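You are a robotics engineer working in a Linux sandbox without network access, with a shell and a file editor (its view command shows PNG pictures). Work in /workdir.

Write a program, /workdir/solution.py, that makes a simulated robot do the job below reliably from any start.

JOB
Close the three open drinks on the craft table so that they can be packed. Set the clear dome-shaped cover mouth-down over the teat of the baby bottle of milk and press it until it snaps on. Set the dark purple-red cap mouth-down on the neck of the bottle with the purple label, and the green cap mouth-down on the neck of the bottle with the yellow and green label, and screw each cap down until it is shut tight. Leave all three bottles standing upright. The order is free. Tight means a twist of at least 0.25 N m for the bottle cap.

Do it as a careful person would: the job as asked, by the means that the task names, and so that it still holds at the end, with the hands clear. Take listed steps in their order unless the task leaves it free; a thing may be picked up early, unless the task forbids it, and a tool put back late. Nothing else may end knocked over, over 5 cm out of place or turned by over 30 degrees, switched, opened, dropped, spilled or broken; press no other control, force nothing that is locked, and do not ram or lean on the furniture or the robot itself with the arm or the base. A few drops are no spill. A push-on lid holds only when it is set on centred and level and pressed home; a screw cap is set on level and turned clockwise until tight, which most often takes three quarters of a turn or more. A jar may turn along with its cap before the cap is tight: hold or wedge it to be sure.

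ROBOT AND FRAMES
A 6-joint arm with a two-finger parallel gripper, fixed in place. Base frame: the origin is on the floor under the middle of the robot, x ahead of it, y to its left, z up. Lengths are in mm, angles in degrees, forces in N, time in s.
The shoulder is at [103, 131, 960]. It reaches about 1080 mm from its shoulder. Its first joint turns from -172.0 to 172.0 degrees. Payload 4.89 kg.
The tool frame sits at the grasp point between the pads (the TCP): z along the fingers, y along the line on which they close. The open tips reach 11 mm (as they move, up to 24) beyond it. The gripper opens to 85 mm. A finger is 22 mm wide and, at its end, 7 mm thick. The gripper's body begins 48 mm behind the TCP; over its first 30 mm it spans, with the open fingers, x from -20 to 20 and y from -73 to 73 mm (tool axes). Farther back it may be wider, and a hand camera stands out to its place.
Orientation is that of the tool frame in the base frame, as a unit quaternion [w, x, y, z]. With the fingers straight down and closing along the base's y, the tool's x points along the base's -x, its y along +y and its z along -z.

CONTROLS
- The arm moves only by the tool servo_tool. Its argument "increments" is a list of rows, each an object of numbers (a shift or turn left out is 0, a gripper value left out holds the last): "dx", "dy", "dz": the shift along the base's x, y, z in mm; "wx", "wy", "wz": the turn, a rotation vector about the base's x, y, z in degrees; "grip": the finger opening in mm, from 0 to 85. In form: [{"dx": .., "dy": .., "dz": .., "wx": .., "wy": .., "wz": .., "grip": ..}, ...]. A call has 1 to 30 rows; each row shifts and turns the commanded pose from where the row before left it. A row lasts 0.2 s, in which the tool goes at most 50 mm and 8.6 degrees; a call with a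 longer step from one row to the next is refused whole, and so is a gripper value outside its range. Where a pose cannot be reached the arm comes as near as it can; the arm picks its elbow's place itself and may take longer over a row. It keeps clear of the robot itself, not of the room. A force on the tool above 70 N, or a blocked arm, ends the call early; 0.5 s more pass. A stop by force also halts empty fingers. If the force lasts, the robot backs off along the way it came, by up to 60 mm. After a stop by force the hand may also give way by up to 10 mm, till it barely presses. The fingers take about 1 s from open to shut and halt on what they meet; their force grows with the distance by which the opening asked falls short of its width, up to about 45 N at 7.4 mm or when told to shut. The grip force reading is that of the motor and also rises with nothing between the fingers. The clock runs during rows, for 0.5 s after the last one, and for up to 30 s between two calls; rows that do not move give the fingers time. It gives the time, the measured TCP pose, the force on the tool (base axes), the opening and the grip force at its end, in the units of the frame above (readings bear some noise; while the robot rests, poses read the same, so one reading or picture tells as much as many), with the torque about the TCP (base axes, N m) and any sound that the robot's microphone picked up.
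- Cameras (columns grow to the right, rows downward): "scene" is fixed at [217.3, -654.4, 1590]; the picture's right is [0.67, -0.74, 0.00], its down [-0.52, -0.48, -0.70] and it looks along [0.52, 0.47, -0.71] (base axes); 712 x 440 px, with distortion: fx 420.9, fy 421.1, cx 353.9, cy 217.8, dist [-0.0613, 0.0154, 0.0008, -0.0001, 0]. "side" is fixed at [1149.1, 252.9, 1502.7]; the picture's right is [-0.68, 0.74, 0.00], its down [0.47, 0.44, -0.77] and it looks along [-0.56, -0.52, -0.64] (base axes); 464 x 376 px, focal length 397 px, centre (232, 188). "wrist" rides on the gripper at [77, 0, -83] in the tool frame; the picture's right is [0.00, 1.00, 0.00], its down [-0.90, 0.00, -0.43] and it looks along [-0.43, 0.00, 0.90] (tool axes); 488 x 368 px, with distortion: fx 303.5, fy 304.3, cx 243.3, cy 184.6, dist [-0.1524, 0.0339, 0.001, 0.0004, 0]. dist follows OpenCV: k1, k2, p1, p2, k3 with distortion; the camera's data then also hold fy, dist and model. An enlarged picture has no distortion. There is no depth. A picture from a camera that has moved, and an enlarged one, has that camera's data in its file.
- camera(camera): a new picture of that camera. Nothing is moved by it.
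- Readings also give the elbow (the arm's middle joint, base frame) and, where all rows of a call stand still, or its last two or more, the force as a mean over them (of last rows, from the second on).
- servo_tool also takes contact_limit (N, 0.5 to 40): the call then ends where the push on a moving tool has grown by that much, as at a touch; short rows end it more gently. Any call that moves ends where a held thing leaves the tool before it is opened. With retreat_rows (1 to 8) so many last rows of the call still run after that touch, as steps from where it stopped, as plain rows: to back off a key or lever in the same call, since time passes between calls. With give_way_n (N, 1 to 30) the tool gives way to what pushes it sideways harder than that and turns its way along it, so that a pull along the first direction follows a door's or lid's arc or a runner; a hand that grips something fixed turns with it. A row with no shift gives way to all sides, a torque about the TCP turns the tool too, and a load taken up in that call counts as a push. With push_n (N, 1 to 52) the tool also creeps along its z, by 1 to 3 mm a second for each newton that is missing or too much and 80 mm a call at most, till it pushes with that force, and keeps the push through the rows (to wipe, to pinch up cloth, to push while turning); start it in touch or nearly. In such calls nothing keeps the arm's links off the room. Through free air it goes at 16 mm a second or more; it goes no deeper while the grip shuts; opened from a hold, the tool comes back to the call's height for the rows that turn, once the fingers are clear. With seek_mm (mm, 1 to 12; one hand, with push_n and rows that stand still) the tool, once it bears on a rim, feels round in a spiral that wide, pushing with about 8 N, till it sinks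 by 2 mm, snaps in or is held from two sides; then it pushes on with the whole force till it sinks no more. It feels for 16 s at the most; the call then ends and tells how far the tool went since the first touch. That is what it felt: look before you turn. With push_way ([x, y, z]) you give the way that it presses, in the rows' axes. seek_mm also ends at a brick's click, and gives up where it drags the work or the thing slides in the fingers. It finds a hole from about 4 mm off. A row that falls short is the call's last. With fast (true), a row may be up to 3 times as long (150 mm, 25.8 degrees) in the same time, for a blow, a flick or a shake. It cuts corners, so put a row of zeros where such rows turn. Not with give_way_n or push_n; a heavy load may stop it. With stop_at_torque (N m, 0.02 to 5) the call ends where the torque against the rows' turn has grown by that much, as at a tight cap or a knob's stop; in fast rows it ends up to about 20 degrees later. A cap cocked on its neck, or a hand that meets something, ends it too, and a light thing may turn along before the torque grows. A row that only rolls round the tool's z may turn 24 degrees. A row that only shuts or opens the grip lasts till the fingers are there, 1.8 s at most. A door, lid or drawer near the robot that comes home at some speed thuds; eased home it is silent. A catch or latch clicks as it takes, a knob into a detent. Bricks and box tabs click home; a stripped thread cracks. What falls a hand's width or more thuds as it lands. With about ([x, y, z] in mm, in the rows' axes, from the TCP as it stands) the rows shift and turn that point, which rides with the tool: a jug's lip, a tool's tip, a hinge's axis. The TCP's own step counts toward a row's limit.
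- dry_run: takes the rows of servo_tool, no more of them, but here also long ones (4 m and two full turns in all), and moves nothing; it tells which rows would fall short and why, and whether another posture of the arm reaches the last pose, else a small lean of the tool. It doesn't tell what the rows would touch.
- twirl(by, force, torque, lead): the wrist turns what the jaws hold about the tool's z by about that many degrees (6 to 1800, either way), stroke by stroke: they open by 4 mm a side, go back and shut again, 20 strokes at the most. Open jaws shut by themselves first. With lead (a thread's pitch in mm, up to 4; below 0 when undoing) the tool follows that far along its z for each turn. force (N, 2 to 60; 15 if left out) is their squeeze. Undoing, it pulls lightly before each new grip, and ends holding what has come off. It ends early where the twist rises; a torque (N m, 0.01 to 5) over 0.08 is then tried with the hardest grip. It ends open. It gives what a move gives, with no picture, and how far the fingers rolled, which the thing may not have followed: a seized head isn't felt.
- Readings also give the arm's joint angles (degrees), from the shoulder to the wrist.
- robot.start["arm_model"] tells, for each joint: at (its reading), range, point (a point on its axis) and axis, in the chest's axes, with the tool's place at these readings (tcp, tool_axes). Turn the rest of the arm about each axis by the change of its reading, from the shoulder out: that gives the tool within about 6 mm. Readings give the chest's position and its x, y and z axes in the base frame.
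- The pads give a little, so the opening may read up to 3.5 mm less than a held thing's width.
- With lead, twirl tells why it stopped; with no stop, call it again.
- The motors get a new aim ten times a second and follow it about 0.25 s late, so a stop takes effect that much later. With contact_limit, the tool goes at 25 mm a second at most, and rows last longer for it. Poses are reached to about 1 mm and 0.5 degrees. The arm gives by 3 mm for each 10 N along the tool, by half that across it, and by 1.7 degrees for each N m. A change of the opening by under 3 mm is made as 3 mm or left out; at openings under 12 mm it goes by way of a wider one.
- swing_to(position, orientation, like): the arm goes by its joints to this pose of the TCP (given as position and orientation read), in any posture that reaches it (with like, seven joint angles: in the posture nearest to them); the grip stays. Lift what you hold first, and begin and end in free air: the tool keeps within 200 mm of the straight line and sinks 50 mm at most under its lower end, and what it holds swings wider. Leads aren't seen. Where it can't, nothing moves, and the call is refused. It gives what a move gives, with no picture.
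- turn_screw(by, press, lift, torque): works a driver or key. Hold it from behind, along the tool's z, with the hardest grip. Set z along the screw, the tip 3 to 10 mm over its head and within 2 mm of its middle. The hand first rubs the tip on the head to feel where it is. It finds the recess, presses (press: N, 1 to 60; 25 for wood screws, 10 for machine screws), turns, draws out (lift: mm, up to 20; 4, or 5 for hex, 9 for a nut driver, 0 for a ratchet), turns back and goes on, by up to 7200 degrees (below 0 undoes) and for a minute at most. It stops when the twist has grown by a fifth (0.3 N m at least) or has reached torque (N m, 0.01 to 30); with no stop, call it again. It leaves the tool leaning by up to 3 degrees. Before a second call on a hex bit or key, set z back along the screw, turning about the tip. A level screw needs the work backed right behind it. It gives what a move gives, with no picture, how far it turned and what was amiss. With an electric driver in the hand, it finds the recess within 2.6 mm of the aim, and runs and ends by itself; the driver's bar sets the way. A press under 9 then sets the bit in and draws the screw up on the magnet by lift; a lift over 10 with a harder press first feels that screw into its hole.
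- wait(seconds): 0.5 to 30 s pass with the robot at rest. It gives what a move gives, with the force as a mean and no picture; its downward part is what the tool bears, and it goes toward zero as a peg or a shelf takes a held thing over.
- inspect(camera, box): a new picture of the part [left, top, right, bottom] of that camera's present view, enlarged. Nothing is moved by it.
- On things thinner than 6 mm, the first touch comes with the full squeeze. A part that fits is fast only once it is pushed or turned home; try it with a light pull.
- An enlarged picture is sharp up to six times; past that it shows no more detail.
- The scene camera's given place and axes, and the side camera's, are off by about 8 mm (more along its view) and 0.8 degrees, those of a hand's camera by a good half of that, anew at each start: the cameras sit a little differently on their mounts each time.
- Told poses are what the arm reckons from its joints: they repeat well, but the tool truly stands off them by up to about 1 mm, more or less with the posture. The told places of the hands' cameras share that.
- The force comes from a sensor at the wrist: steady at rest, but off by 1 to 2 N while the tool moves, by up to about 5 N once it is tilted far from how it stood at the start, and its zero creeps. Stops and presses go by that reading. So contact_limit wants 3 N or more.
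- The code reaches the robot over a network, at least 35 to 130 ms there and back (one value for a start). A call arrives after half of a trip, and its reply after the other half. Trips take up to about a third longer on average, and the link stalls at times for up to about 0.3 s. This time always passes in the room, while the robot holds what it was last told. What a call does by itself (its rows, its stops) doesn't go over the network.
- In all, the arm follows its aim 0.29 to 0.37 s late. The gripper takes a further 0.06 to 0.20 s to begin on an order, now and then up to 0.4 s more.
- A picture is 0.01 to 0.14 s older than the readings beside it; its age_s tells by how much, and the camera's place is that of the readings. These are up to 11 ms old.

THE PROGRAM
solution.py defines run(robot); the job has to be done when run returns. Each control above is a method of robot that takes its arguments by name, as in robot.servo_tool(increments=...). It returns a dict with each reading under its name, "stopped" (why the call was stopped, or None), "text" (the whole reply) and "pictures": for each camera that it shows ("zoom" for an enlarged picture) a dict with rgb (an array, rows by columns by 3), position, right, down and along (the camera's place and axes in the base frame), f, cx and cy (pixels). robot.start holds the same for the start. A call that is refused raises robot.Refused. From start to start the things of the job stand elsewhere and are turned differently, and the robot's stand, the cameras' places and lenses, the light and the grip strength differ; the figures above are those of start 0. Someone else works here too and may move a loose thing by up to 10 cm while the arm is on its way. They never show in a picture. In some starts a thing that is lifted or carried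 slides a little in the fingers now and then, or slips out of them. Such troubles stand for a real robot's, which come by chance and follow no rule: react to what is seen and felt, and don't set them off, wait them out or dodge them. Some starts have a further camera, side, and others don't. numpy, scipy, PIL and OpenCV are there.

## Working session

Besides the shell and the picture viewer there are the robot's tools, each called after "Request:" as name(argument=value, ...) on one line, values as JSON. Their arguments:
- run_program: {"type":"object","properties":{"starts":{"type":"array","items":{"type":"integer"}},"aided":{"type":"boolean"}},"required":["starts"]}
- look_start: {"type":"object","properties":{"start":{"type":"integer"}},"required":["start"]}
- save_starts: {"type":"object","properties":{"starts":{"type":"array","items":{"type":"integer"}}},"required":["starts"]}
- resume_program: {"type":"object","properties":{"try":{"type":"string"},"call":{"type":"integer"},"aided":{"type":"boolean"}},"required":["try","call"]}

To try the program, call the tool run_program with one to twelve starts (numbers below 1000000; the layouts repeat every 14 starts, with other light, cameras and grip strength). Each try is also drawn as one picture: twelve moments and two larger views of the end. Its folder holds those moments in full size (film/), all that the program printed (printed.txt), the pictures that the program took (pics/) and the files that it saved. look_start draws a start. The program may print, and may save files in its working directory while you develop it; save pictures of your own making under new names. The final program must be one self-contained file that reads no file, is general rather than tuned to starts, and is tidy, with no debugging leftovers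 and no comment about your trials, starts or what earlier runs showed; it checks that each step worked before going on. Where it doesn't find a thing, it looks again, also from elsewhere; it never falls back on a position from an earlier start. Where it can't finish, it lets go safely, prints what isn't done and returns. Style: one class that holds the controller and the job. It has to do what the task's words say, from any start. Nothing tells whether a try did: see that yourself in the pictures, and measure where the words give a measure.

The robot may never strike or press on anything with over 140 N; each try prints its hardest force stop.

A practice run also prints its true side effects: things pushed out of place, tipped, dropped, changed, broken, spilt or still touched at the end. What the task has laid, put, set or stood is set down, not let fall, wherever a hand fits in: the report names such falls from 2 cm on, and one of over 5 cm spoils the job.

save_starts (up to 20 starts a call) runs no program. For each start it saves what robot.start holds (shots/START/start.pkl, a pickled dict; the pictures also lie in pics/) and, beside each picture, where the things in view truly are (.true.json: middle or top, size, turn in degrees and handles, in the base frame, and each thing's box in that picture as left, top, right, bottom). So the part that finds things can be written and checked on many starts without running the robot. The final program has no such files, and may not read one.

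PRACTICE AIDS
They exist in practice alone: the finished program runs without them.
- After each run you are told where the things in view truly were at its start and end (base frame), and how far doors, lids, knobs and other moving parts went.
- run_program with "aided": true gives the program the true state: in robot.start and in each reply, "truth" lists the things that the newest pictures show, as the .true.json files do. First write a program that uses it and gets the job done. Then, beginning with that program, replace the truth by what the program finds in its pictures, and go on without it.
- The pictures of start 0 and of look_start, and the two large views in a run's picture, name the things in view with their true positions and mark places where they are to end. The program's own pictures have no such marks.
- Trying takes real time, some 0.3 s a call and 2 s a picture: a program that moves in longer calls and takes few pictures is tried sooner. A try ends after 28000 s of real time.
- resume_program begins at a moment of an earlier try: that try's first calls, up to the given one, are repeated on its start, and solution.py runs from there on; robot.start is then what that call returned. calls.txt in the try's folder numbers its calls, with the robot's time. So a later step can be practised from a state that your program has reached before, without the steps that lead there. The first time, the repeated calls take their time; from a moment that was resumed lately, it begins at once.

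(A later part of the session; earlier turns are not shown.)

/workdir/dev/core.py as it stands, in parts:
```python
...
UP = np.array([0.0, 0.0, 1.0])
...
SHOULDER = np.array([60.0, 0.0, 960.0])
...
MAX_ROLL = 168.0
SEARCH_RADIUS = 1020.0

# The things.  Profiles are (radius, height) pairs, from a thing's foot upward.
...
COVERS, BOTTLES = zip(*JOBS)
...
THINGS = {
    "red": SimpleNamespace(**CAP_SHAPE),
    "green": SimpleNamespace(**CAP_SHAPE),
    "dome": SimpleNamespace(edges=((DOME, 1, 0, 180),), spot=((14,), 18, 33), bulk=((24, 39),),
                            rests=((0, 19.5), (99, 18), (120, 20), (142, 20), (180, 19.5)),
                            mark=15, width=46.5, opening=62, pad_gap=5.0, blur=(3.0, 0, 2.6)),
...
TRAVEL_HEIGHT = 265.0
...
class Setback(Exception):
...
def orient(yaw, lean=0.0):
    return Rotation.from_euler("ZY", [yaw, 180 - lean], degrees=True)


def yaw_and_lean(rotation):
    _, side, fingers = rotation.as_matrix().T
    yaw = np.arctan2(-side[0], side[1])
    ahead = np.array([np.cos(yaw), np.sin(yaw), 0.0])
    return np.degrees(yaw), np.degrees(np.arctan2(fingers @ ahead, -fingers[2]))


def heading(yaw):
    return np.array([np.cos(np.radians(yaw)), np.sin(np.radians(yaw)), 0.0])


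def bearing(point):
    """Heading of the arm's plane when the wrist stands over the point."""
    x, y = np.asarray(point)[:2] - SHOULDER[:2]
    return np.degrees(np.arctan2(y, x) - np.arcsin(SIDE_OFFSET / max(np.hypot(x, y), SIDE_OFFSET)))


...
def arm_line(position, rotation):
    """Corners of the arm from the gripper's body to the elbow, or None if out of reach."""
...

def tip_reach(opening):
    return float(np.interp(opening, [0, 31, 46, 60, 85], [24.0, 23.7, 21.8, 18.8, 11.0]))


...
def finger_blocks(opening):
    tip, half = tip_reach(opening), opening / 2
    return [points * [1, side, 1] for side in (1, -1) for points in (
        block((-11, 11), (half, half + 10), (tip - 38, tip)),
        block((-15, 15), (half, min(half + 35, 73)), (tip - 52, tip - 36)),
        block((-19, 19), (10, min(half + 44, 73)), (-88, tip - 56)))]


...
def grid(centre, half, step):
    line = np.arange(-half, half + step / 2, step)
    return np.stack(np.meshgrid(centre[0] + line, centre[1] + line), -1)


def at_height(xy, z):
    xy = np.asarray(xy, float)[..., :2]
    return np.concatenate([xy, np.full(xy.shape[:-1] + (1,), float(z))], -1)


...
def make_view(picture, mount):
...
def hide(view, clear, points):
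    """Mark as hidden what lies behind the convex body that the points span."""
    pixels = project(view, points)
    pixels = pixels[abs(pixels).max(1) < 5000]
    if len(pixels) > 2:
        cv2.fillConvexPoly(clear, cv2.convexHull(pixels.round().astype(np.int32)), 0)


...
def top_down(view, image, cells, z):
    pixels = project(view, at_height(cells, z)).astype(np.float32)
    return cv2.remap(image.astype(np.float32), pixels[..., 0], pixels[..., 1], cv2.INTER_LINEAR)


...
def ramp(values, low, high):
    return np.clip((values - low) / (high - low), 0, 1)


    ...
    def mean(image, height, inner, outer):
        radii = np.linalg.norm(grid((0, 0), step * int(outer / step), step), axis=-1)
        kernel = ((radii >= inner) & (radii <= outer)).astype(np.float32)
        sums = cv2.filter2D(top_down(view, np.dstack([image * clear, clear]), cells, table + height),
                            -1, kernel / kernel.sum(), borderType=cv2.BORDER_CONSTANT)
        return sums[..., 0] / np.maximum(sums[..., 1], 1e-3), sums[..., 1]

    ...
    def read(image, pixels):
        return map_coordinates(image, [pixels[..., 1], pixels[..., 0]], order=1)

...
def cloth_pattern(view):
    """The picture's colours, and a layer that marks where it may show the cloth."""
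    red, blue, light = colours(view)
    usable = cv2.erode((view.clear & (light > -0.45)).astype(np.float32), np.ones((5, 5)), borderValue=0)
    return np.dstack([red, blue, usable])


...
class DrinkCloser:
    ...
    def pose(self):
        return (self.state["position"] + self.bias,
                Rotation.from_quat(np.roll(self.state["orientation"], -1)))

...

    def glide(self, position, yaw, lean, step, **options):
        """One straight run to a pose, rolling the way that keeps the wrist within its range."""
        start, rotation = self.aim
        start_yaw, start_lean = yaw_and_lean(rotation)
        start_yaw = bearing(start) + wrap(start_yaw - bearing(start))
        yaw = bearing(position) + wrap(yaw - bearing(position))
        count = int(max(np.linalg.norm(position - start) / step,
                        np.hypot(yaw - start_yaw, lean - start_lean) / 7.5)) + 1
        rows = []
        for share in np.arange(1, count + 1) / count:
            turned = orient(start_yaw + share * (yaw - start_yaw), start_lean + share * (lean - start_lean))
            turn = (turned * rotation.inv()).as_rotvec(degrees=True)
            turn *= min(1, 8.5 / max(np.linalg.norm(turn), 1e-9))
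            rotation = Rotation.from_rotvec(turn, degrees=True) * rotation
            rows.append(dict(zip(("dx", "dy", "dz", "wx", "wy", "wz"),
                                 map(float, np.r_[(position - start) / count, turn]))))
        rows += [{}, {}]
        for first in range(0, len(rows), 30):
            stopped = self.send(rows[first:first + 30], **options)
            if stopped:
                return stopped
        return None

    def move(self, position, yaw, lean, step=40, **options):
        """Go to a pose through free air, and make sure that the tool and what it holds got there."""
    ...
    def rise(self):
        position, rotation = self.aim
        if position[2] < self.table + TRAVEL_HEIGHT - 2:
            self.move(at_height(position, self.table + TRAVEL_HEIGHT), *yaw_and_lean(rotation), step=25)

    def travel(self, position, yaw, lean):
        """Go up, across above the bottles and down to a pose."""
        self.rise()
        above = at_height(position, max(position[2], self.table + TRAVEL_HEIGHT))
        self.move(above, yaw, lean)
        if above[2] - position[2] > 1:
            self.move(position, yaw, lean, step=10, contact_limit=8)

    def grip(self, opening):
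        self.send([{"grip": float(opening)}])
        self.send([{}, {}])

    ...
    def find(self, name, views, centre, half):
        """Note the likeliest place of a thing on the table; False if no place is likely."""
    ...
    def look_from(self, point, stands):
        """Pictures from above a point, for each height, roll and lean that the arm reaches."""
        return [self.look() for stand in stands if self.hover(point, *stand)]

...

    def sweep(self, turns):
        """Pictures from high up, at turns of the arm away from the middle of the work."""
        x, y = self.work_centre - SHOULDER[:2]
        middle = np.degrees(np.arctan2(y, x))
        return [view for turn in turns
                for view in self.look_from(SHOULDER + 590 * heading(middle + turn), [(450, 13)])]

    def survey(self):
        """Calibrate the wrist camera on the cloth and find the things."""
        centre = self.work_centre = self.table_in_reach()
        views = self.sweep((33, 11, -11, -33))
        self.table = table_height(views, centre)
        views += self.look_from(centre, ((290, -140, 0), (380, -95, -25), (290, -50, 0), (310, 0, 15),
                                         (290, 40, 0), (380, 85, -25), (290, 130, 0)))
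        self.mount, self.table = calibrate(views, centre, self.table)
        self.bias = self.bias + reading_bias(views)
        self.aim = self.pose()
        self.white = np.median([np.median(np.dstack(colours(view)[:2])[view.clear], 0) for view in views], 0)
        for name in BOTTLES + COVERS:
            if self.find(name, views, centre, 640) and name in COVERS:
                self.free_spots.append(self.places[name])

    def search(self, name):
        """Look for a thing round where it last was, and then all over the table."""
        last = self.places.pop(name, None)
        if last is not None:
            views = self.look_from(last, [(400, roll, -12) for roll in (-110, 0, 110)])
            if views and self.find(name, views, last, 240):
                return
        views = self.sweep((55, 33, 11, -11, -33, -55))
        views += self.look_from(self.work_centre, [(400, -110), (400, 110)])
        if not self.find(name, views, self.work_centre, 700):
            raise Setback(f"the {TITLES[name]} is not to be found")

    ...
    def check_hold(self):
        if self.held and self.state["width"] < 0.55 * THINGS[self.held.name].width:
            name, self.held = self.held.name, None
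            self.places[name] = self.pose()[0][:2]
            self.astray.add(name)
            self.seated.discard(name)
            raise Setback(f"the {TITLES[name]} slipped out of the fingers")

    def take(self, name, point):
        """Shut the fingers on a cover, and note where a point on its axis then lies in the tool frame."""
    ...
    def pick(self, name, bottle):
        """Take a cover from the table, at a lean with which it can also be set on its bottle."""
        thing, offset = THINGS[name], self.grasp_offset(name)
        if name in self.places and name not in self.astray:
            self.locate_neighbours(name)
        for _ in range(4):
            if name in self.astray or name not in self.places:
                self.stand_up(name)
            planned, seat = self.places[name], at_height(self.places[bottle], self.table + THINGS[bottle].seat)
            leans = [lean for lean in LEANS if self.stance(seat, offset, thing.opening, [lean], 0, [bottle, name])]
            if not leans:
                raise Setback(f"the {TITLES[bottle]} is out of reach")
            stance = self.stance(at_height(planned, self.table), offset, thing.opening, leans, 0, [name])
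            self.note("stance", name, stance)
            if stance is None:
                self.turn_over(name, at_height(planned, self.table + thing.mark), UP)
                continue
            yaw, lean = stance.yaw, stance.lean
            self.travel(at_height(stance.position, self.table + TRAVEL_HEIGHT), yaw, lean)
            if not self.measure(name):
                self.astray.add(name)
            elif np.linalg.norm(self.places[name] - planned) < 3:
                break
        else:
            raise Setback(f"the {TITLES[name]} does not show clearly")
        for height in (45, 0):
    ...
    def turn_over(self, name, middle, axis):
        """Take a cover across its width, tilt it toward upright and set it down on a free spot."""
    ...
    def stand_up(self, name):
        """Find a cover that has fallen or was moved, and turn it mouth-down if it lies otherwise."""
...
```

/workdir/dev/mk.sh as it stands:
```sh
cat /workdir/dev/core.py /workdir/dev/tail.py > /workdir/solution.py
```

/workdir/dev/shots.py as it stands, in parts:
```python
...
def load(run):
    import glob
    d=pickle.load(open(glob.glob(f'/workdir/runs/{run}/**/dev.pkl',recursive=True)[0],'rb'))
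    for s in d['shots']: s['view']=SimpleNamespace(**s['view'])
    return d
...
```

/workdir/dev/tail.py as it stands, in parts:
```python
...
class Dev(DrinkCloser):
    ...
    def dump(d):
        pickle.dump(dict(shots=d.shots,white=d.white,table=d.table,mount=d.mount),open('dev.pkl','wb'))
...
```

```bash
cd /workdir && ls shots | wc -l && cat > dev/cen.py <<'E'
import sys,pickle,json,glob,numpy as np,cv2
sys.path.insert(0,'/workdir/dev')
import core
from core import *
ims=[]
for s in range(0,82):
    try: st=pickle.load(open(f'/workdir/shots/{s}/start.pkl','rb'))
    except Exception: continue
    view=make_view(st['pictures']['scene'],np.zeros(6))
    cells = grid(SHOULDER, 900, 6)
    top = top_down(view, cloth_pattern(view), cells, 750)
    detail = np.linalg.norm((top - cv2.GaussianBlur(top, (0, 0), 5))[..., :2], axis=-1)
    inside = cv2.blur(top[..., 2], (21, 21)) > 0.99
    radii = np.linalg.norm(cells - SHOULDER[:2], axis=-1)
    cloth = inside & (cv2.blur(detail, (11, 11)) > 0.04) & (radii > 400) & (radii < 900)
    c=cells[cloth].mean(0) if cloth.sum() else np.zeros(2)
    print(s,c.round(),round(np.degrees(np.arctan2(c[1],c[0]-60))),cloth.sum(),np.round(view.eye), 'side' in st['pictures'])
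    if s<24:
        im=top_down(view,view.rgb,cells,750).astype(np.uint8); im[cloth]=im[cloth]*0.5+np.array([0,0,120])
        ims.append(cv2.resize(im[:,100:],(200,300)))
cv2.imwrite('/workdir/dev/v.png',np.vstack([np.hstack(ims[i:i+8]) for i in (0,8,16)])[...,::-1])
E
python dev/cen.py | head -60
```

```text
80
0 [ 725. -203.] -17 2603 [ 217. -654. 1590.] True
1 [699. -33.] -3 3296 [ 469. -905. 1454.] True
2 [ 596. -448.] -40 5615 [ 620.  206. 1698.] True
3 [ 580. -146.] -16 4948 [ 816. -912. 1423.] True
4 [640. -68.] -7 4361 [ 551. -868. 1620.] True
5 [ 751. -274.] -22 2728 [ 136. -600. 1536.] True
6 [ 656. -137.] -13 2386 [ 851. -970. 1461.] True
7 [ 746. -213.] -17 4937 [ 392. -738. 1736.] True
8 [ 495. -441.] -45 3732 [ 885.  295. 1435.] True
9 [ 777. -161.] -13 3719 [ 332. -812. 1516.] True
10 [ 523. -425.] -42 6041 [ 797.   43. 1703.] True
11 [ 516. -451.] -45 4206 [ 871.   97. 1588.] True
12 [ 632. -280.] -26 6996 [   80. -1058.  1894.] True
13 [ 664. -251.] -23 5911 [ 204. -702. 1669.] True
14 [ 540. -465.] -44 5363 [ 588.  254. 1703.] True
15 [717. -54.] -5 2229 [ 882. -858. 1426.] True
16 [ 742. -230.] -19 4388 [  53. -624. 1609.] True
17 [647. -66.] -6 4114 [ 577. -818. 1598.] True
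18 [ 440. -455.] -50 5959 [1308.  -44. 1484.] True
19 [ 694. -194.] -17 4040 [ 712. -705. 1665.] True
20 [ 548. -399.] -39 6919 [1070.   87. 1664.] True
23 [ 505. -499.] -48 5137 [ 714.  215. 1579.] True
24 [ 716. -176.] -15 4163 [ -48. -470. 1490.] True
25 [ 521. -450.] -44 4137 [ 918.  269. 1416.] True
26 [ 679. -279.] -24 6635 [-137. -500. 1564.] True
27 [ 536. -371.] -38 5221 [ 952.   98. 1599.] True
28 [492.  -0.] 0 2304 [ 766. -990. 1448.] True
29 [ 552. -427.] -41 5397 [ 749.  452. 1453.] True
30 [ 676. -331.] -28 4711 [  12. -489. 1640.] True
31 [ 445. -499.] -52 6033 [ 921.  264. 1590.] True
32 [ 513. -418.] -43 7569 [ 955.  178. 1677.] True
33 [ 462. -479.] -50 4612 [1204.  -18. 1525.] True
34 [580. -68.] -7 2594 [ 815. -970. 1469.] True
35 [ 715. -214.] -18 4876 [ 367. -722. 1710.] True
36 [ 423. -522.] -55 3260 [1122.  -59. 1489.] True
37 [ 481. -493.] -50 6320 [ 390.  206. 1596.] True
38 [ 562. -354.] -35 4655 [1139. -238. 1585.] True
39 [ 445. -494.] -52 4573 [1074. -200. 1541.] True
40 [ 600. -135.] -14 4612 [ 708. -986. 1520.] True
41 [ 652. -225.] -21 5420 [  50. -641. 1611.] True
42 [ 513. -396.] -41 3752 [1315.  -16. 1489.] True
43 [814. -48.] -4 2569 [ 596. -948. 1453.] True
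44 [ 567. -427.] -40 6139 [1079. -186. 1623.] True
45 [ 478. -479.] -49 7174 [ 714.  155. 1638.] True
46 [ 524. -433.] -43 6124 [1389.  153. 1861.] True
47 [ 619. -377.] -34 6818 [1028. -470. 1672.] True
48 [ 630. -130.] -13 1712 [ 300. -831. 1465.] True
49 [ 765. -166.] -13 4387 [ 534. -866. 1625.] True
50 [ 454. -485.] -51 4679 [1066.   67. 1526.] True
51 [ 521. -494.] -47 4368 [ 687.  275. 1456.] True
52 [ 732. -173.] -14 4023 [ 176. -686. 1602.] True
53 [ 732. -149.] -12 2219 [  71. -798. 1419.] True
54 [ 529. -484.] -46 3345 [1098. -472. 1539.] True
55 [ 569. -357.] -35 4993 [ 950.  296. 1497.] True
56 [ 526. -441.] -43 5216 [ 935.  299. 1626.] True
57 [ 571. -426.] -40 6964 [ 727.  262. 1663.] True
58 [ 651. -494.] -40 2783 [ 747.  396. 1472.] True
59 [ 428. -507.] -54 4889 [1064. -246. 1632.] True
60 [547.  25.] 3 5153 [ 496. -774. 1699.] True
61 [ 790. -117.] -9 2304 [ 574. -754. 1630.] TrueTraceback (most recent call last):
  File "/workdir/dev/cen.py", line 21, in <module>
    cv2.imwrite('/workdir/dev/v.png',np.vstack([np.hstack(ims[i:i+8]) for i in (0,8,16)])[...,::-1])
                                     ~~~~~~~~~^^^^^^^^^^^^^^^^^^^^^^^^^^^^^^^^^^^^^^^^^^^
    return _nx.concatenate(arrs, 0, dtype=dtype, casting=casting)
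           ~~~~~~~~~~~~~~~^^^^^^^^^^^^^^^^^^^^^^^^^^^^^^^^^^^^^^^
ValueError: all the input array dimensions except for the concatenation axis must match exactly, but along dimension 1, the array at index 0 has size 1600 and the array at index 2 has size 1200
```

View /workdir/dev/v.png

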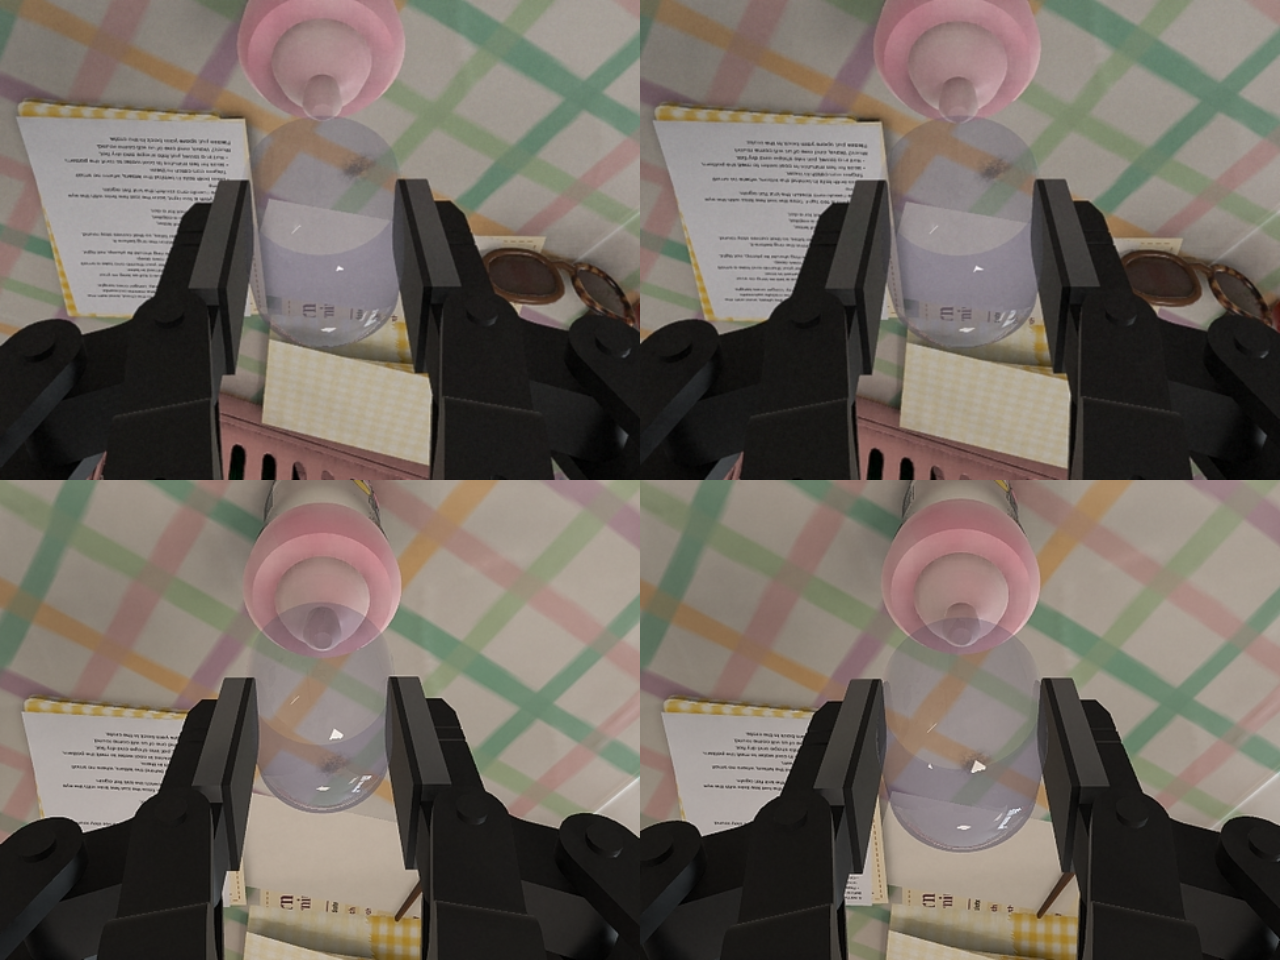

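```bash
cd /workdir && sed -n 83,96p runs/033_start126/calls.log | cut -c1-260; grep -v " turn \| regrip\| top " runs/033_start131/log.txt | cut -c1-170 | grep -n -B8 -A14 "does not reach"
```

```text
83 inspect 0 {}  {'camera': 'wrist', 'box': [134, 85, 362, 256]} -> None None None None None None   
84 servo_tool 4 {'dz': 25.99}  {} -> 153.8 [975.8, -90.8, 1013.9] [-0.6, 0.6, 0.0] [-0.09, -0.06, -0.04] 36.0 31.7 [-0.53, 0.51, 0.11]  
85 servo_tool 18 {'dx': -104.55, 'dy': 6.96, 'dz': 135.0, 'wx': 22.35, 'wy': 8.53, 'wz': -109.99}  {} -> 155.6 [945.0, -89.5, 1051.7] [-0.1, 0.9, 0.8] [-0.11, 0.03, -0.02] 35.3 28.9   
86 servo_tool 13 {'dx': -73.92, 'dy': 4.75, 'dz': 98.06, 'wx': 18.85, 'wy': 1.84, 'wz': -79.06}  {} -> 157.2 [939.9, -89.0, 1054.7] [0.0, 1.0, 0.2] [-0.14, 0.02, -0.03] 34.0 32.8   
87 servo_tool 13 {'dx': -68.82, 'dy': 4.25, 'dz': 95.06, 'wx': 18.41, 'wy': 1.36, 'wz': -75.72}  {} -> 158.2 [934.6, -88.7, 1059.1] [0.4, 0.3, 0.5] [-0.03, 0.09, -0.02] 34.0 33.2   
88 servo_tool 6 {'dx': -131.95, 'dy': -73.84, 'dz': -44.34, 'wx': -1.11, 'wy': -0.32, 'wz': 29.48}  {} -> 160.5 [802.4, -163.2, 1014.2] [0.0, 0.3, 0.3] [-0.04, 0.03, -0.01] 33.7 30.0 [-0.59, 0.08, 0.4]  
89 servo_tool 21 {'dz': -189.21}  {'contact_limit': 8} -> 169.2 [802.8, -163.0, 824.5] [-0.3, 0.1, 0.6] [-0.01, -0.02, 0.01] 33.7 30.3 [-0.27, 0.09, 0.62]  
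90 servo_tool 25 {'dz': -56.0}  {'contact_limit': 3} -> 173.4 [803.1, -163.1, 787.5] [0.3, 0.4, 0.9] [-0.05, 0.04, -0.01] 33.7 31.0   stopped in row 17: the force on the tool changed by as much as was ask
91 servo_tool 1 {} [62.0] {} -> 174.7 [803.1, -163.1, 787.5] [-0.4, 0.5, 1.2] [-0.07, -0.02, 0.0] 62.5 0.0 [-0.21, 0.53, 0.69]  
92 servo_tool 2 {}  {} -> 175.9 [803.1, -163.1, 787.5] [0.0, 0.4, 0.6] [-0.06, 0.03, 0.0] 62.5 0.0 [-0.27, 0.52, 0.68]  
93 servo_tool 12 {'dz': 227.26, 'wx': 0.14, 'wy': -0.06}  {} -> 179.1 [802.9, -163.0, 1014.7] [0.0, 0.3, -0.3] [-0.04, 0.0, -0.03] 62.5 0.0 [-0.33, 0.19, 0.5]  
94 servo_tool 1 {} [62.0] {} -> 180.0 [802.9, -163.0, 1014.6] [0.0, 0.0, 0.4] [0.01, 0.01, -0.02] 62.5 0.1 [0.08, 0.24, 0.12]  
95 servo_tool 2 {}  {} -> 181.2 [802.9, -163.0, 1014.6] [-0.2, 0.2, 0.0] [-0.02, -0.02, -0.03] 62.5 0.1 [0.04, 0.25, 0.11]  
96 servo_tool 21 {'dx': -363.84, 'dy': 615.37, 'dz': 185.0, 'wx': -1.75, 'wy': 7.26, 'wz': 72.51}  {} -> 186.2 [440.4, 452.9, 1198.7] [0.5, -0.4, 0.3] [0.06, 0.07, 0.0] 62.5 0.1 [-0.36, 0.29, 0.37]  
82-[646 c358 #93] stance green {'position': [516.28, -373.96, 777.56], 'yaw': -52.47, 'lean': 0, 'gap': 52.8, 'merit': 14.0}
83-[652 c360 #94] measure green [516.35, -373.89, 750.39] 0.83
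84-[664 c365 #95] measure green [516.4, -374.32, 750.39] 1.0
85-[669 c368 #96] measure green [516.25, -373.95, 750.39] 0.99
86-[673 c371 #96] take green 31.1 33.0 [0.26, 0.0, 27.32] 0.0
87-[676 c372 #96] FAKE in carry cola 68.73 [746.23, -382.66]
88-[684 c375 #97] measure cola [744.57, -365.69, 750.39] 0.24
89-[703 c383 #100] find cola [798.23, -418.66] 0.29
90:Setback: the arm does not reach the pose it needs.
91-[742 c397 #101] measure cola [806.35, -417.46, 750.39] 0.97
92-[756 c403 #104] find green [589.59, -302.39] 0.9
93-[760 c405 #105] measure cherry [694.22, -143.15, 948.39] 1.0
94-[762 c407 #106] measure cola [806.33, -417.75, 750.39] 0.94
95-[780 c416 #110] posture green [589.59, -301.39, 758.79] [0.0, 0.0, 1.0] 0.75 4
96-[780 c416 #110] stance green {'position': [589.59, -301.39, 777.56], 'yaw': -42.35, 'lean': 0, 'gap': 52.8, 'merit': 14.0}
97-[786 c418 #111] measure green [589.11, -302.15, 750.39] 0.89
98-[797 c422 #112] measure green [589.41, -301.8, 750.39] 1.0
99-[803 c426 #113] measure green [589.01, -302.13, 750.39] 0.92
100-[810 c432 #113] take green 31.1 33.1 [-0.7, -0.0, 27.11] 0.0
101-[813 c433 #113] EVENT thud stopped in row 12: the held thing left the tool; the command [588.9, -302.2, 1015.5] 0.0
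102-Setback: the green cap slipped out of the fingers.
103-[819 c437 #114] measure cola [806.23, -417.66, 750.39] 0.95
104-[832 c443 #117] find green [728.56, -521.78] 0.65
```

```bash
cd /workdir && sed -n 376,392p runs/033_start131/calls.log | cut -c1-260; sed -n 83,88p runs/033_start126/calls.txt | cut -c1-400
```

```text
376 servo_tool 30 {'dz': 89.19, 'wx': -0.96, 'wy': 4.71, 'wz': -218.92}  {} -> 690.4 [746.7, -383.0, 1130.9] [-0.4, 0.1, -0.1] [-0.03, -0.06, -0.02] 31.1 32.6   
377 servo_tool 9 {'dz': 20.81, 'wx': 1.84, 'wy': -1.21, 'wz': -51.08}  {} -> 693.0 [746.8, -383.2, 1151.3] [0.5, 0.6, -0.1] [-0.08, 0.09, -0.01] 31.1 32.6 [0.62, 0.42, -0.2]  
378 camera 0 {}  {'camera': 'wrist'} -> None None None None None None   
379 servo_tool 17 {'dx': -54.9, 'dy': 30.61, 'wz': 110.0}  {} -> 697.3 [691.3, -353.6, 1151.6] [0.0, 0.4, -0.3] [-0.06, 0.01, 0.02] 31.1 32.8 [-0.2, 0.09, -0.36]  
380 servo_tool 3 {'dx': 0.37, 'dy': 1.13, 'dz': -1.21, 'wx': 0.19, 'wy': -0.26, 'wz': 0.5}  {} -> 698.7 [692.0, -351.9, 1150.7] [-0.4, 0.2, -0.4] [-0.04, -0.06, -0.01] 31.1 33.3 [-0.28, 0.1, -0.39]  
381 camera 0 {}  {'camera': 'wrist'} -> None None None None None None   
382 servo_tool 17 {'dx': 54.9, 'dy': -30.61, 'wz': 110.0}  {} -> 703.0 [747.5, -382.0, 1150.0] [-0.4, 0.5, 0.6] [-0.06, -0.05, 0.05] 31.1 32.4 [0.17, 0.39, 0.19]  
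383 camera 0 {}  {'camera': 'wrist'} -> None None None None None None   
384 servo_tool 28 {'dx': 52.0, 'dy': -36.0, 'dz': -110.0, 'wx': -2.92, 'wy': -6.62, 'wz': -189.68}  {} -> 705.1 [756.1, -388.5, 1128.2] [0.2, 0.3, 0.3] [-0.05, 0.0, 0.03] 31.1 32.7   
385 servo_tool 23 {'dx': 42.47, 'dy': -30.58, 'dz': -87.81, 'wx': -4.84, 'wy': -5.29, 'wz': -153.42}  {} -> 706.3 [756.6, -389.4, 1123.4] [-0.4, 0.7, 0.4] [-0.07, -0.05, 0.03] 31.1 32.9   
386 servo_tool 22 {'dx': 41.97, 'dy': -29.68, 'dz': -83.01, 'wx': -4.26, 'wy': -4.49, 'wz': -146.2}  {} -> 707.3 [756.6, -389.5, 1120.1] [0.3, 0.1, -0.1] [-0.01, 0.04, 0.02] 31.1 32.7   
387 servo_tool 30 {'dx': -162.2, 'dy': 84.04, 'dz': -101.34, 'wx': -3.41, 'wy': -0.09, 'wz': -219.29}  {} -> 714.1 [594.6, -305.2, 1018.6] [0.3, 0.0, 0.4] [-0.02, 0.04, 0.01] 31.1 32.5   
388 servo_tool 3 {'dx': -5.41, 'dy': 2.8, 'dz': -3.38, 'wx': 0.09, 'wy': 0.26, 'wz': -7.31}  {} -> 715.5 [589.1, -302.7, 1015.4] [0.3, 0.7, 0.5] [-0.1, 0.06, 0.01] 31.1 32.5 [0.27, 0.63, 0.38]  
389 servo_tool 22 {'dz': -194.73}  {'contact_limit': 8} -> 724.4 [589.6, -302.9, 821.5] [0.0, 0.3, 0.2] [-0.04, 0.01, 0.02] 31.1 33.1 [0.11, 0.4, 0.27]  
390 servo_tool 25 {'dz': -56.0}  {'contact_limit': 3} -> 729.1 [589.7, -302.6, 777.5] [0.5, 0.9, 1.3] [-0.11, 0.07, 0.0] 31.1 32.9   stopped in row 21: the force on the tool changed by as much as was ask
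391 servo_tool 1 {} [48.0] {} -> 730.5 [589.7, -302.6, 777.4] [0.4, 1.0, 0.8] [-0.13, 0.04, 0.0] 48.4 0.0 [0.38, 0.93, 0.78]  
392 servo_tool 2 {}  {} -> 731.6 [589.7, -302.6, 777.4] [0.5, 1.0, 0.7] [-0.14, 0.06, 0.01] 48.4 0.1 [0.39, 0.95, 0.74]  
83 152.1 s inspect
84 153.8 s servo_tool
85 155.6 s servo_tool
86 157.2 s servo_tool
87 158.2 s servo_tool
88 160.5 s servo_tool
```

```bash
cd /workdir && cat > dev/cov.py <<'E'
import sys,pickle,numpy as np,cv2
sys.path.insert(0,'/workdir/dev')
from core import *
st=pickle.load(open('/workdir/shots/0/start.pkl','rb')); P=st['pictures']['wrist']
T=750
def view_at(point,height,roll,lean=0,width=62):
    position, yaw = at_height(point, T + height), bearing(point) + roll
    inward = at_height(SHOULDER - position, 0)
    for share in np.arange(0, 0.7, 0.02):
        if arm_line(position + share * inward, orient(yaw, lean)): break
    else: return None
    position=position+share*inward; R=orient(yaw,lean)
    pic=dict(P,position=position+R.apply([77,0,-83]),right=R.apply([0,1,0]),down=R.apply([-.903,0,-.43]),along=R.apply([-.43,0,.903]))
    v=make_view(pic,np.zeros(6)); clear=v.clear.astype(np.uint8)
    for pts in finger_blocks(width): hide(v,clear,position+R.apply(pts))
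    v.clear=cv2.erode(clear,np.ones((7,7)))>0; v.share=share
    return v
cells=grid(SHOULDER,1050,6)
def cover(views,name):
    heights,core,_=THINGS[name].spot; tot=0
    for v in views:
        s=1
        for h in heights:
            s=s*ramp(cv2.blur(top_down(v,v.clear,cells,T+h),(max(1,core//3),)*2),.6,.95)
        tot=tot+s
    return tot
def sweep(turns,r,stands,w): return [view_at(SHOULDER+r*heading(t),*s,width=w) for t in turns for s in stands]
sets={'old':lambda w:sweep((55,33,11,-11,-33,-55),590,[(450,13,0)],w),
 'tang':lambda w:sweep(range(-60,61,20),720,[(450,-80,0)],w)+sweep(range(-60,61,20),720,[(450,100,0)],w),
 'lean':lambda w:sweep((55,33,11,-11,-33,-55),590,[(450,13,0),(450,13,28)],w),
 'old+tang':lambda w:sweep((55,33,11,-11,-33,-55),590,[(450,13,0)],w)+sweep((55,33,11,-11,-33,-55),760,[(420,100,-10)],w),
 'two':lambda w:sweep((55,33,11,-11,-33,-55),560,[(450,13,-5)],w)+sweep((55,33,11,-11,-33,-55),780,[(450,13,15)],w),
}
rows=[]
for name in ('dome','baby','cola'):
    row=[]
    for k,f in sets.items():
        vs=f(62); print(k,[round(v.share,2) for v in vs]) if name=='dome' else 0
        c=cover(vs,name); im=cv2.applyColorMap((np.clip(c,0,4)*63).astype(np.uint8),cv2.COLORMAP_JET)
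        n=len(cells)//2
        for r in (420,1000): cv2.circle(im,(n,n),r//6,(255,255,255),1)
        im=im[:,n-30:].copy(); cv2.putText(im,k+' '+name,(3,14),0,.5,(255,255,255),1); row.append(im)
    rows.append(np.hstack(row))
cv2.imwrite('/workdir/dev/v.png',np.vstack(rows))
E
python dev/cov.py
```

```text
old [np.float64(0.0), np.float64(0.0), np.float64(0.0), np.float64(0.0), np.float64(0.0), np.float64(0.0)]
tang [np.float64(0.0), np.float64(0.0), np.float64(0.0), np.float64(0.0), np.float64(0.0), np.float64(0.0), np.float64(0.0), np.float64(0.0), np.float64(0.0), np.float64(0.0), np.float64(0.0), np.float64(0.0), np.float64(0.0), np.float64(0.0)]
lean [np.float64(0.0), np.float64(0.0), np.float64(0.0), np.float64(0.0), np.float64(0.0), np.float64(0.0), np.float64(0.0), np.float64(0.0), np.float64(0.0), np.float64(0.0), np.float64(0.0), np.float64(0.0)]
old+tang [np.float64(0.0), np.float64(0.0), np.float64(0.0), np.float64(0.0), np.float64(0.0), np.float64(0.0), np.float64(0.0), np.float64(0.0), np.float64(0.0), np.float64(0.0), np.float64(0.0), np.float64(0.0)]
two [np.float64(0.0), np.float64(0.0), np.float64(0.0), np.float64(0.0), np.float64(0.0), np.float64(0.0), np.float64(0.0), np.float64(0.0), np.float64(0.0), np.float64(0.0), np.float64(0.0), np.float64(0.0)]
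```

View /workdir/dev/v.png

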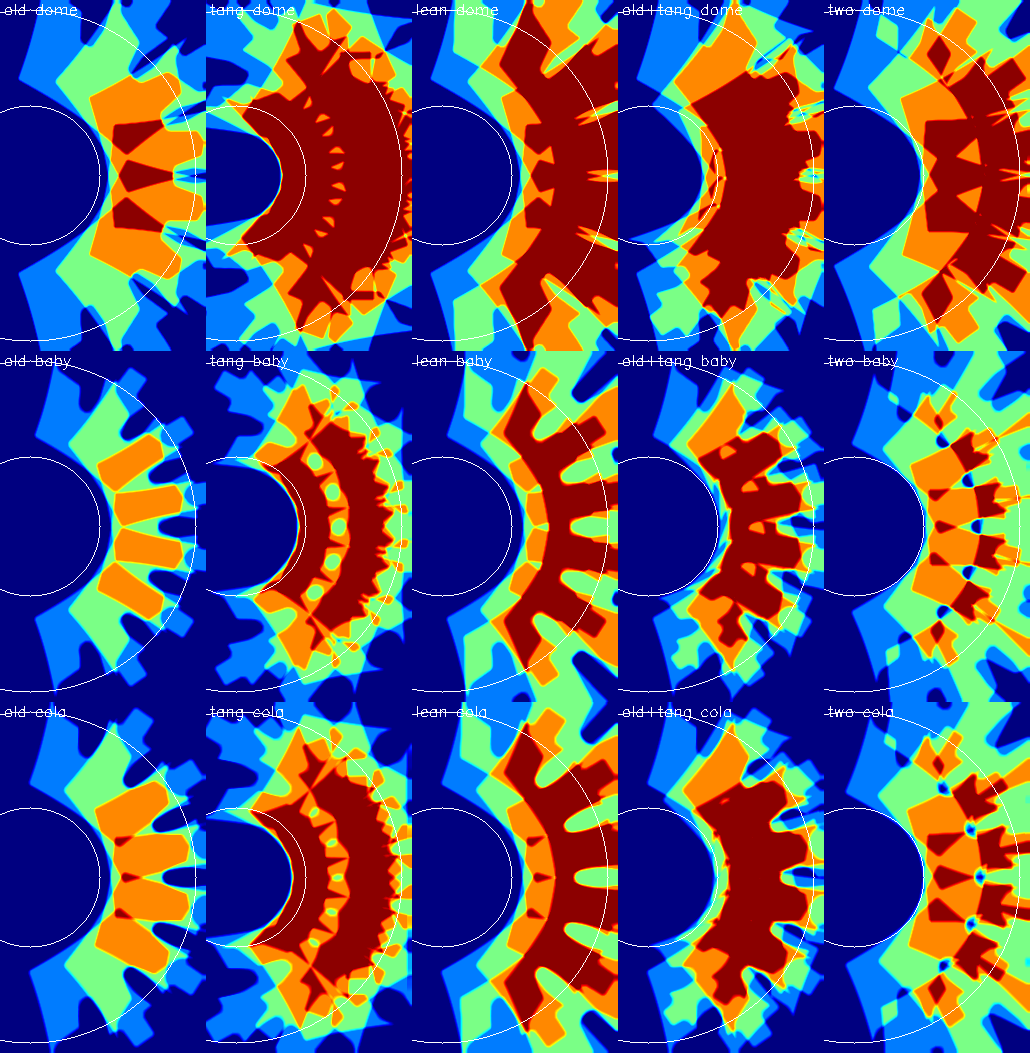

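```bash
cd /workdir && cp dev/core.py dev/core_v1.py && python - <<'E'
p='dev/core.py'; s=open(p).read()
def rep(a,b):
    global s
    assert s.count(a)==1,(s.count(a),a)
    s=s.replace(a,b)
rep('''    def glide(self, position, yaw, lean, step, **options):
        """One straight run to a pose, rolling the way that keeps the wrist within its range."""
''','''    def path(self, position, yaw, lean, step):
        """The poses of a straight run, which rolls the way that keeps the wrist within its range."""
''')
rep('''        rows = []
        for share in np.arange(1, count + 1) / count:
            turned = orient(start_yaw + share * (yaw - start_yaw), start_lean + share * (lean - start_lean))
            turn = (turned * rotation.inv()).as_rotvec(degrees=True)
            turn *= min(1, 8.5 / max(np.linalg.norm(turn), 1e-9))
            rotation = Rotation.from_rotvec(turn, degrees=True) * rotation
            rows.append(dict(zip(("dx", "dy", "dz", "wx", "wy", "wz"),
                                 map(float, np.r_[(position - start) / count, turn]))))
''','''        return [(start + share * (position - start),
                 orient(start_yaw + share * (yaw - start_yaw), start_lean + share * (lean - start_lean)))
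                for share in np.arange(1, count + 1) / count]

    def glide(self, position, yaw, lean, step, **options):
        """One straight run to a pose.  Gives the reason of a stop, or None."""
        rows, (place, rotation) = [], self.aim
        for shifted, turned in self.path(position, yaw, lean, step):
            turn = (turned * rotation.inv()).as_rotvec(degrees=True)
            turn *= min(1, 8.5 / max(np.linalg.norm(turn), 1e-9))
            rows.append(dict(zip(("dx", "dy", "dz", "wx", "wy", "wz"), map(float, np.r_[shifted - place, turn]))))
            place, rotation = shifted, Rotation.from_rotvec(turn, degrees=True) * rotation
''')
rep('''        """Go up, across above the bottles and down to a pose."""
        self.rise()
        above = at_height(position, max(position[2], self.table + TRAVEL_HEIGHT))
''','''        """Go up, across above the bottles and down to a pose; nearer the robot where the reach runs out."""
        self.rise()
        above = at_height(position, max(position[2], self.table + TRAVEL_HEIGHT))
        if not all(arm_line(*pose) for pose in self.path(above, yaw, lean, 40)):
            self.move(*drawn_in(self.aim[0], *yaw_and_lean(self.aim[1])))
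            self.move(*drawn_in(above, yaw, lean))
''')
rep('''def tip_reach(opening):''','''def drawn_in(position, yaw, lean):
    """The same pose of the hand, so near the shoulder that every roll is within reach."""
    outward = at_height(position - SHOULDER, 0)
    inner = position - outward * max(0, 1 - EASY_REACH / np.linalg.norm(outward))
    return inner, yaw + bearing(inner) - bearing(position), lean


def tip_reach(opening):''')
rep("SEARCH_RADIUS = 1020.0\n","EASY_REACH = 600.0\nSEARCH_RADIUS = 1020.0\n")
rep('''    def sweep(self, turns):
''','''    def sweep(self, turns, radius, roll):
''')
rep('''                for view in self.look_from(SHOULDER + 590 * heading(middle + turn), [(450, 13)])]
''','''                for view in self.look_from(SHOULDER + radius * heading(middle + turn), [(450, roll)])]

    def overview(self):
        """Pictures of all the table in reach, looking along an arc over it one way and then the other."""
        turns = range(-45, 46, 18)
        return self.sweep(turns, 720, 100) + self.sweep(turns[::-1], 720, -80)

    def find_all(self, views):
        self.places.clear()
        for name in BOTTLES + COVERS:
            self.find(name, views, self.work_centre, 700)
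''')
rep("views = self.sweep((33, 11, -11, -33))","views = self.sweep((33, 11, -11, -33), 590, 13)")
rep('''        for name in BOTTLES + COVERS:
            if self.find(name, views, centre, 640) and name in COVERS:
                self.free_spots.append(self.places[name])
''','''        self.find_all(views)
        self.work_centre = np.mean(list(self.places.values()) or [centre], 0)
        self.find_all(views + self.overview())
        self.free_spots = [self.places[name] for name in COVERS if name in self.places]
''')
rep('''        views = self.sweep((55, 33, 11, -11, -33, -55))
        views += self.look_from(self.work_centre, [(400, -110), (400, 110)])
''','''        views = self.overview() + self.sweep((-44, -22, 0, 22, 44), 590, 13)
''')
rep('''            if name in self.astray or name not in self.places:
                self.stand_up(name)
''','''            found_anew = name in self.astray or name not in self.places
            if found_anew:
                self.stand_up(name)
''')
rep('''                self.turn_over(name, at_height(planned, self.table + thing.mark), UP)
                continue
''','''                self.astray.add(name)
                if found_anew:
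                    self.turn_over(name, at_height(planned, self.table + thing.mark), UP)
                continue
''')
open(p,'w').write(s)
E
cat > dev/e10.py <<'E'


def run(robot):
    d=Dev(robot)
    import io,contextlib
    buf=io.StringIO()
    with contextlib.redirect_stdout(buf):
        try:
            d.survey()
            d.grip(62)
            views=d.overview()+d.sweep((-44,-22,0,22,44),590,13)
            d.find_all(views)
        except Exception: print(traceback.format_exc())
    open('log.txt','w').write(buf.getvalue())
    d.dump()
    print(*[l[:110] for l in buf.getvalue().splitlines() if not l.startswith('[')][-9:],sep='\n')
E
cat dev/core.py dev/tail.py dev/e10.py > solution.py
```

```text
(no output)
```

Request:
run_program(starts=[126,128,28,31,36,43,48,60,59,33,15,53], aided=true)

```text
start 126: the program ran to its end; ended at 144 s after 84 calls; force stops 0; side effects: none; picture: runs/034_start126/film.png
truly, at the start (base frame, mm): teat ring middle [955.0, -64.0, 898.0], turned -115.0 degrees; cherry soda bottle middle [856.0, -280.0, 856.0], turned 19.0 degrees; cola bottle middle [693.0, -490.0, 856.0], turned 36.0 degrees; bottle cap middle [658.0, -304.0, 758.0], turned -45.0 degrees
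truly, at the end (base frame, mm): teat ring middle [955.0, -64.0, 898.0], turned -115.0 degrees; cherry soda bottle middle [856.0, -280.0, 856.0], turned 19.0 degrees; cola bottle middle [693.0, -490.0, 856.0], turned 36.0 degrees

start 128: the program ran to its end; ended at 147 s after 84 calls; force stops 0; side effects: none; picture: runs/034_start128/film.png
truly, at the start (base frame, mm): teat ring middle [836.0, -236.0, 898.0], turned -66.0 degrees; cherry soda bottle middle [605.0, -424.0, 856.0], turned 133.0 degrees; cola bottle middle [375.0, -420.0, 856.0], turned -139.0 degrees; teat cover middle [764.0, -127.0, 769.0], turned -45.0 degrees; bottle cap middle [622.0, -269.0, 758.0], turned -45.0 degrees; baby bottle middle [836.0, -236.0, 817.0], turned -66.0 degrees
truly, at the end (base frame, mm): teat ring middle [836.0, -236.0, 898.0], turned -66.0 degrees; cherry soda bottle middle [605.0, -424.0, 856.0], turned 133.0 degrees; cola bottle middle [375.0, -420.0, 856.0], turned -139.0 degrees

start 28: the program ran to its end; ended at 142 s after 83 calls; force stops 0; side effects: none; picture: runs/034_start28/film.png
truly, at the start (base frame, mm): teat ring middle [955.0, -64.0, 898.0], turned -115.0 degrees; cherry soda bottle middle [856.0, -280.0, 856.0], turned 19.0 degrees; cola bottle middle [693.0, -491.0, 856.0], turned 36.0 degrees; bottle cap middle [658.0, -304.0, 758.0], turned -45.0 degrees
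truly, at the end (base frame, mm): teat ring middle [955.0, -64.0, 898.0], turned -115.0 degrees; cherry soda bottle middle [856.0, -280.0, 856.0], turned 19.0 degrees; cola bottle middle [693.0, -491.0, 856.0], turned 36.0 degrees

start 31: the program ran to its end; ended at 142 s after 83 calls; force stops 0; side effects: none; picture: runs/034_start31/film.png
truly, at the start (base frame, mm): teat ring middle [709.0, -233.0, 898.0], turned -161.0 degrees; cherry soda bottle middle [668.0, -150.0, 856.0], turned -48.0 degrees; cola bottle middle [719.0, -432.0, 856.0], turned -45.0 degrees; teat cover middle [728.0, -92.0, 769.0], turned -45.0 degrees
truly, at the end (base frame, mm): teat ring middle [709.0, -233.0, 898.0], turned -161.0 degrees; cherry soda bottle middle [668.0, -150.0, 856.0], turned -48.0 degrees; cola bottle middle [719.0, -432.0, 856.0], turned -45.0 degrees
truly, parts that move: flip spout turns from 0 (shut) to 108 (open) degrees: 108 at the start, 108 to 108 on the way, 108 at the end

start 36: the program ran to its end; ended at 140 s after 83 calls; force stops 0; side effects: none; picture: runs/034_start36/film.png
truly, at the start (base frame, mm): teat ring middle [828.0, -288.0, 898.0], turned -52.0 degrees; cherry soda bottle middle [777.0, -409.0, 856.0], turned 81.0 degrees; cola bottle middle [609.0, -433.0, 856.0], turned 47.0 degrees; bottle cap middle [481.0, -410.0, 758.0], turned -45.0 degrees
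truly, at the end (base frame, mm): teat ring middle [828.0, -288.0, 898.0], turned -52.0 degrees; cherry soda bottle middle [777.0, -409.0, 856.0], turned 81.0 degrees; cola bottle middle [609.0, -433.0, 856.0], turned 47.0 degrees

start 43: the program ran to its end; ended at 148 s after 85 calls; force stops 0; side effects: none; picture: runs/034_start43/film.png
truly, at the start (base frame, mm): teat ring middle [816.0, -34.0, 898.0], turned -170.0 degrees; cherry soda bottle middle [517.0, -378.0, 856.0], turned -128.0 degrees; cola bottle middle [668.0, -334.0, 856.0], turned -146.0 degrees; bottle cap middle [446.0, -445.0, 758.0], turned -45.0 degrees
truly, at the end (base frame, mm): teat ring middle [816.0, -34.0, 898.0], turned -170.0 degrees; cherry soda bottle middle [517.0, -378.0, 856.0], turned -128.0 degrees; cola bottle middle [668.0, -334.0, 856.0], turned -146.0 degrees

start 48: the program ran to its end; ended at 144 s after 83 calls; force stops 0; side effects: none; picture: runs/034_start48/film.png
truly, at the start (base frame, mm): teat ring middle [943.0, -59.0, 898.0], turned 127.0 degrees; cherry soda bottle middle [688.0, -214.0, 856.0], turned -178.0 degrees; cola bottle middle [615.0, -460.0, 856.0], turned 152.0 degrees; bottle cap middle [658.0, -304.0, 758.0], turned -45.0 degrees
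truly, at the end (base frame, mm): teat ring middle [943.0, -59.0, 898.0], turned 127.0 degrees; cherry soda bottle middle [688.0, -214.0, 856.0], turned -178.0 degrees; cola bottle middle [615.0, -460.0, 856.0], turned 152.0 degrees

start 60: the program ran to its end; ended at 139 s after 83 calls; force stops 0; side effects: none; picture: runs/034_start60/film.png
truly, at the start (base frame, mm): teat ring middle [812.0, -8.0, 898.0], turned 161.0 degrees; cherry soda bottle middle [658.0, -278.0, 856.0], turned 10.0 degrees; cola bottle middle [636.0, -494.0, 856.0], turned -96.0 degrees; bottle cap middle [410.0, -410.0, 758.0], turned -45.0 degrees
truly, at the end (base frame, mm): teat ring middle [812.0, -8.0, 898.0], turned 161.0 degrees; cherry soda bottle middle [658.0, -278.0, 856.0], turned 10.0 degrees; cola bottle middle [636.0, -494.0, 856.0], turned -96.0 degrees
truly, parts that move: flip spout turns from 0 (shut) to 108 (open) degrees: 108 at the start, 108 to 108 on the way, 108 at the end

start 59: the program ran to its end; ended at 147 s after 84 calls; force stops 0; side effects: none; picture: runs/034_start59/film.png
truly, at the start (base frame, mm): teat ring middle [709.0, -232.0, 898.0], turned -161.0 degrees; cherry soda bottle middle [668.0, -150.0, 856.0], turned -48.0 degrees; cola bottle middle [719.0, -432.0, 856.0], turned -45.0 degrees
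truly, at the end (base frame, mm): teat ring middle [709.0, -232.0, 898.0], turned -161.0 degrees; cherry soda bottle middle [668.0, -150.0, 856.0], turned -48.0 degrees; cola bottle middle [719.0, -432.0, 856.0], turned -45.0 degrees
truly, parts that move: flip spout turns from 0 (shut) to 108 (open) degrees: 108 at the start, 108 to 108 on the way, 108 at the end

start 33: the program ran to its end; ended at 145 s after 85 calls; force stops 0; side effects: none; picture: runs/034_start33/film.png
truly, at the start (base frame, mm): teat ring middle [759.0, -14.0, 898.0], turned -175.0 degrees; cherry soda bottle middle [697.0, -144.0, 856.0], turned -4.0 degrees; cola bottle middle [806.0, -419.0, 856.0], turned -62.0 degrees
truly, at the end (base frame, mm): teat ring middle [759.0, -14.0, 898.0], turned -175.0 degrees; cherry soda bottle middle [697.0, -144.0, 856.0], turned -4.0 degrees; cola bottle middle [806.0, -419.0, 856.0], turned -62.0 degrees

start 15: the program ran to its end; ended at 144 s after 85 calls; force stops 0; side effects: none; picture: runs/034_start15/film.png
truly, at the start (base frame, mm): teat ring middle [816.0, -34.0, 898.0], turned -170.0 degrees; cherry soda bottle middle [517.0, -378.0, 856.0], turned -128.0 degrees; cola bottle middle [668.0, -334.0, 856.0], turned -147.0 degrees; bottle cap middle [445.0, -445.0, 758.0], turned -45.0 degrees; bottle cap middle [587.0, -304.0, 758.0], turned -45.0 degrees
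truly, at the end (base frame, mm): teat ring middle [816.0, -34.0, 898.0], turned -170.0 degrees; cherry soda bottle middle [517.0, -378.0, 856.0], turned -128.0 degrees; cola bottle middle [668.0, -334.0, 856.0], turned -147.0 degrees

start 53: the program ran to its end; ended at 143 s after 85 calls; force stops 0; side effects: none; picture: runs/034_start53/film.png
truly, at the start (base frame, mm): teat ring middle [733.0, -202.0, 898.0], turned -113.0 degrees; cherry soda bottle middle [511.0, -273.0, 856.0], turned -18.0 degrees; cola bottle middle [527.0, -499.0, 856.0], turned -1.0 degrees
truly, at the end (base frame, mm): teat ring middle [733.0, -202.0, 898.0], turned -113.0 degrees; cherry soda bottle middle [511.0, -273.0, 856.0], turned -18.0 degrees; cola bottle middle [527.0, -499.0, 856.0], turned -1.0 degrees
```

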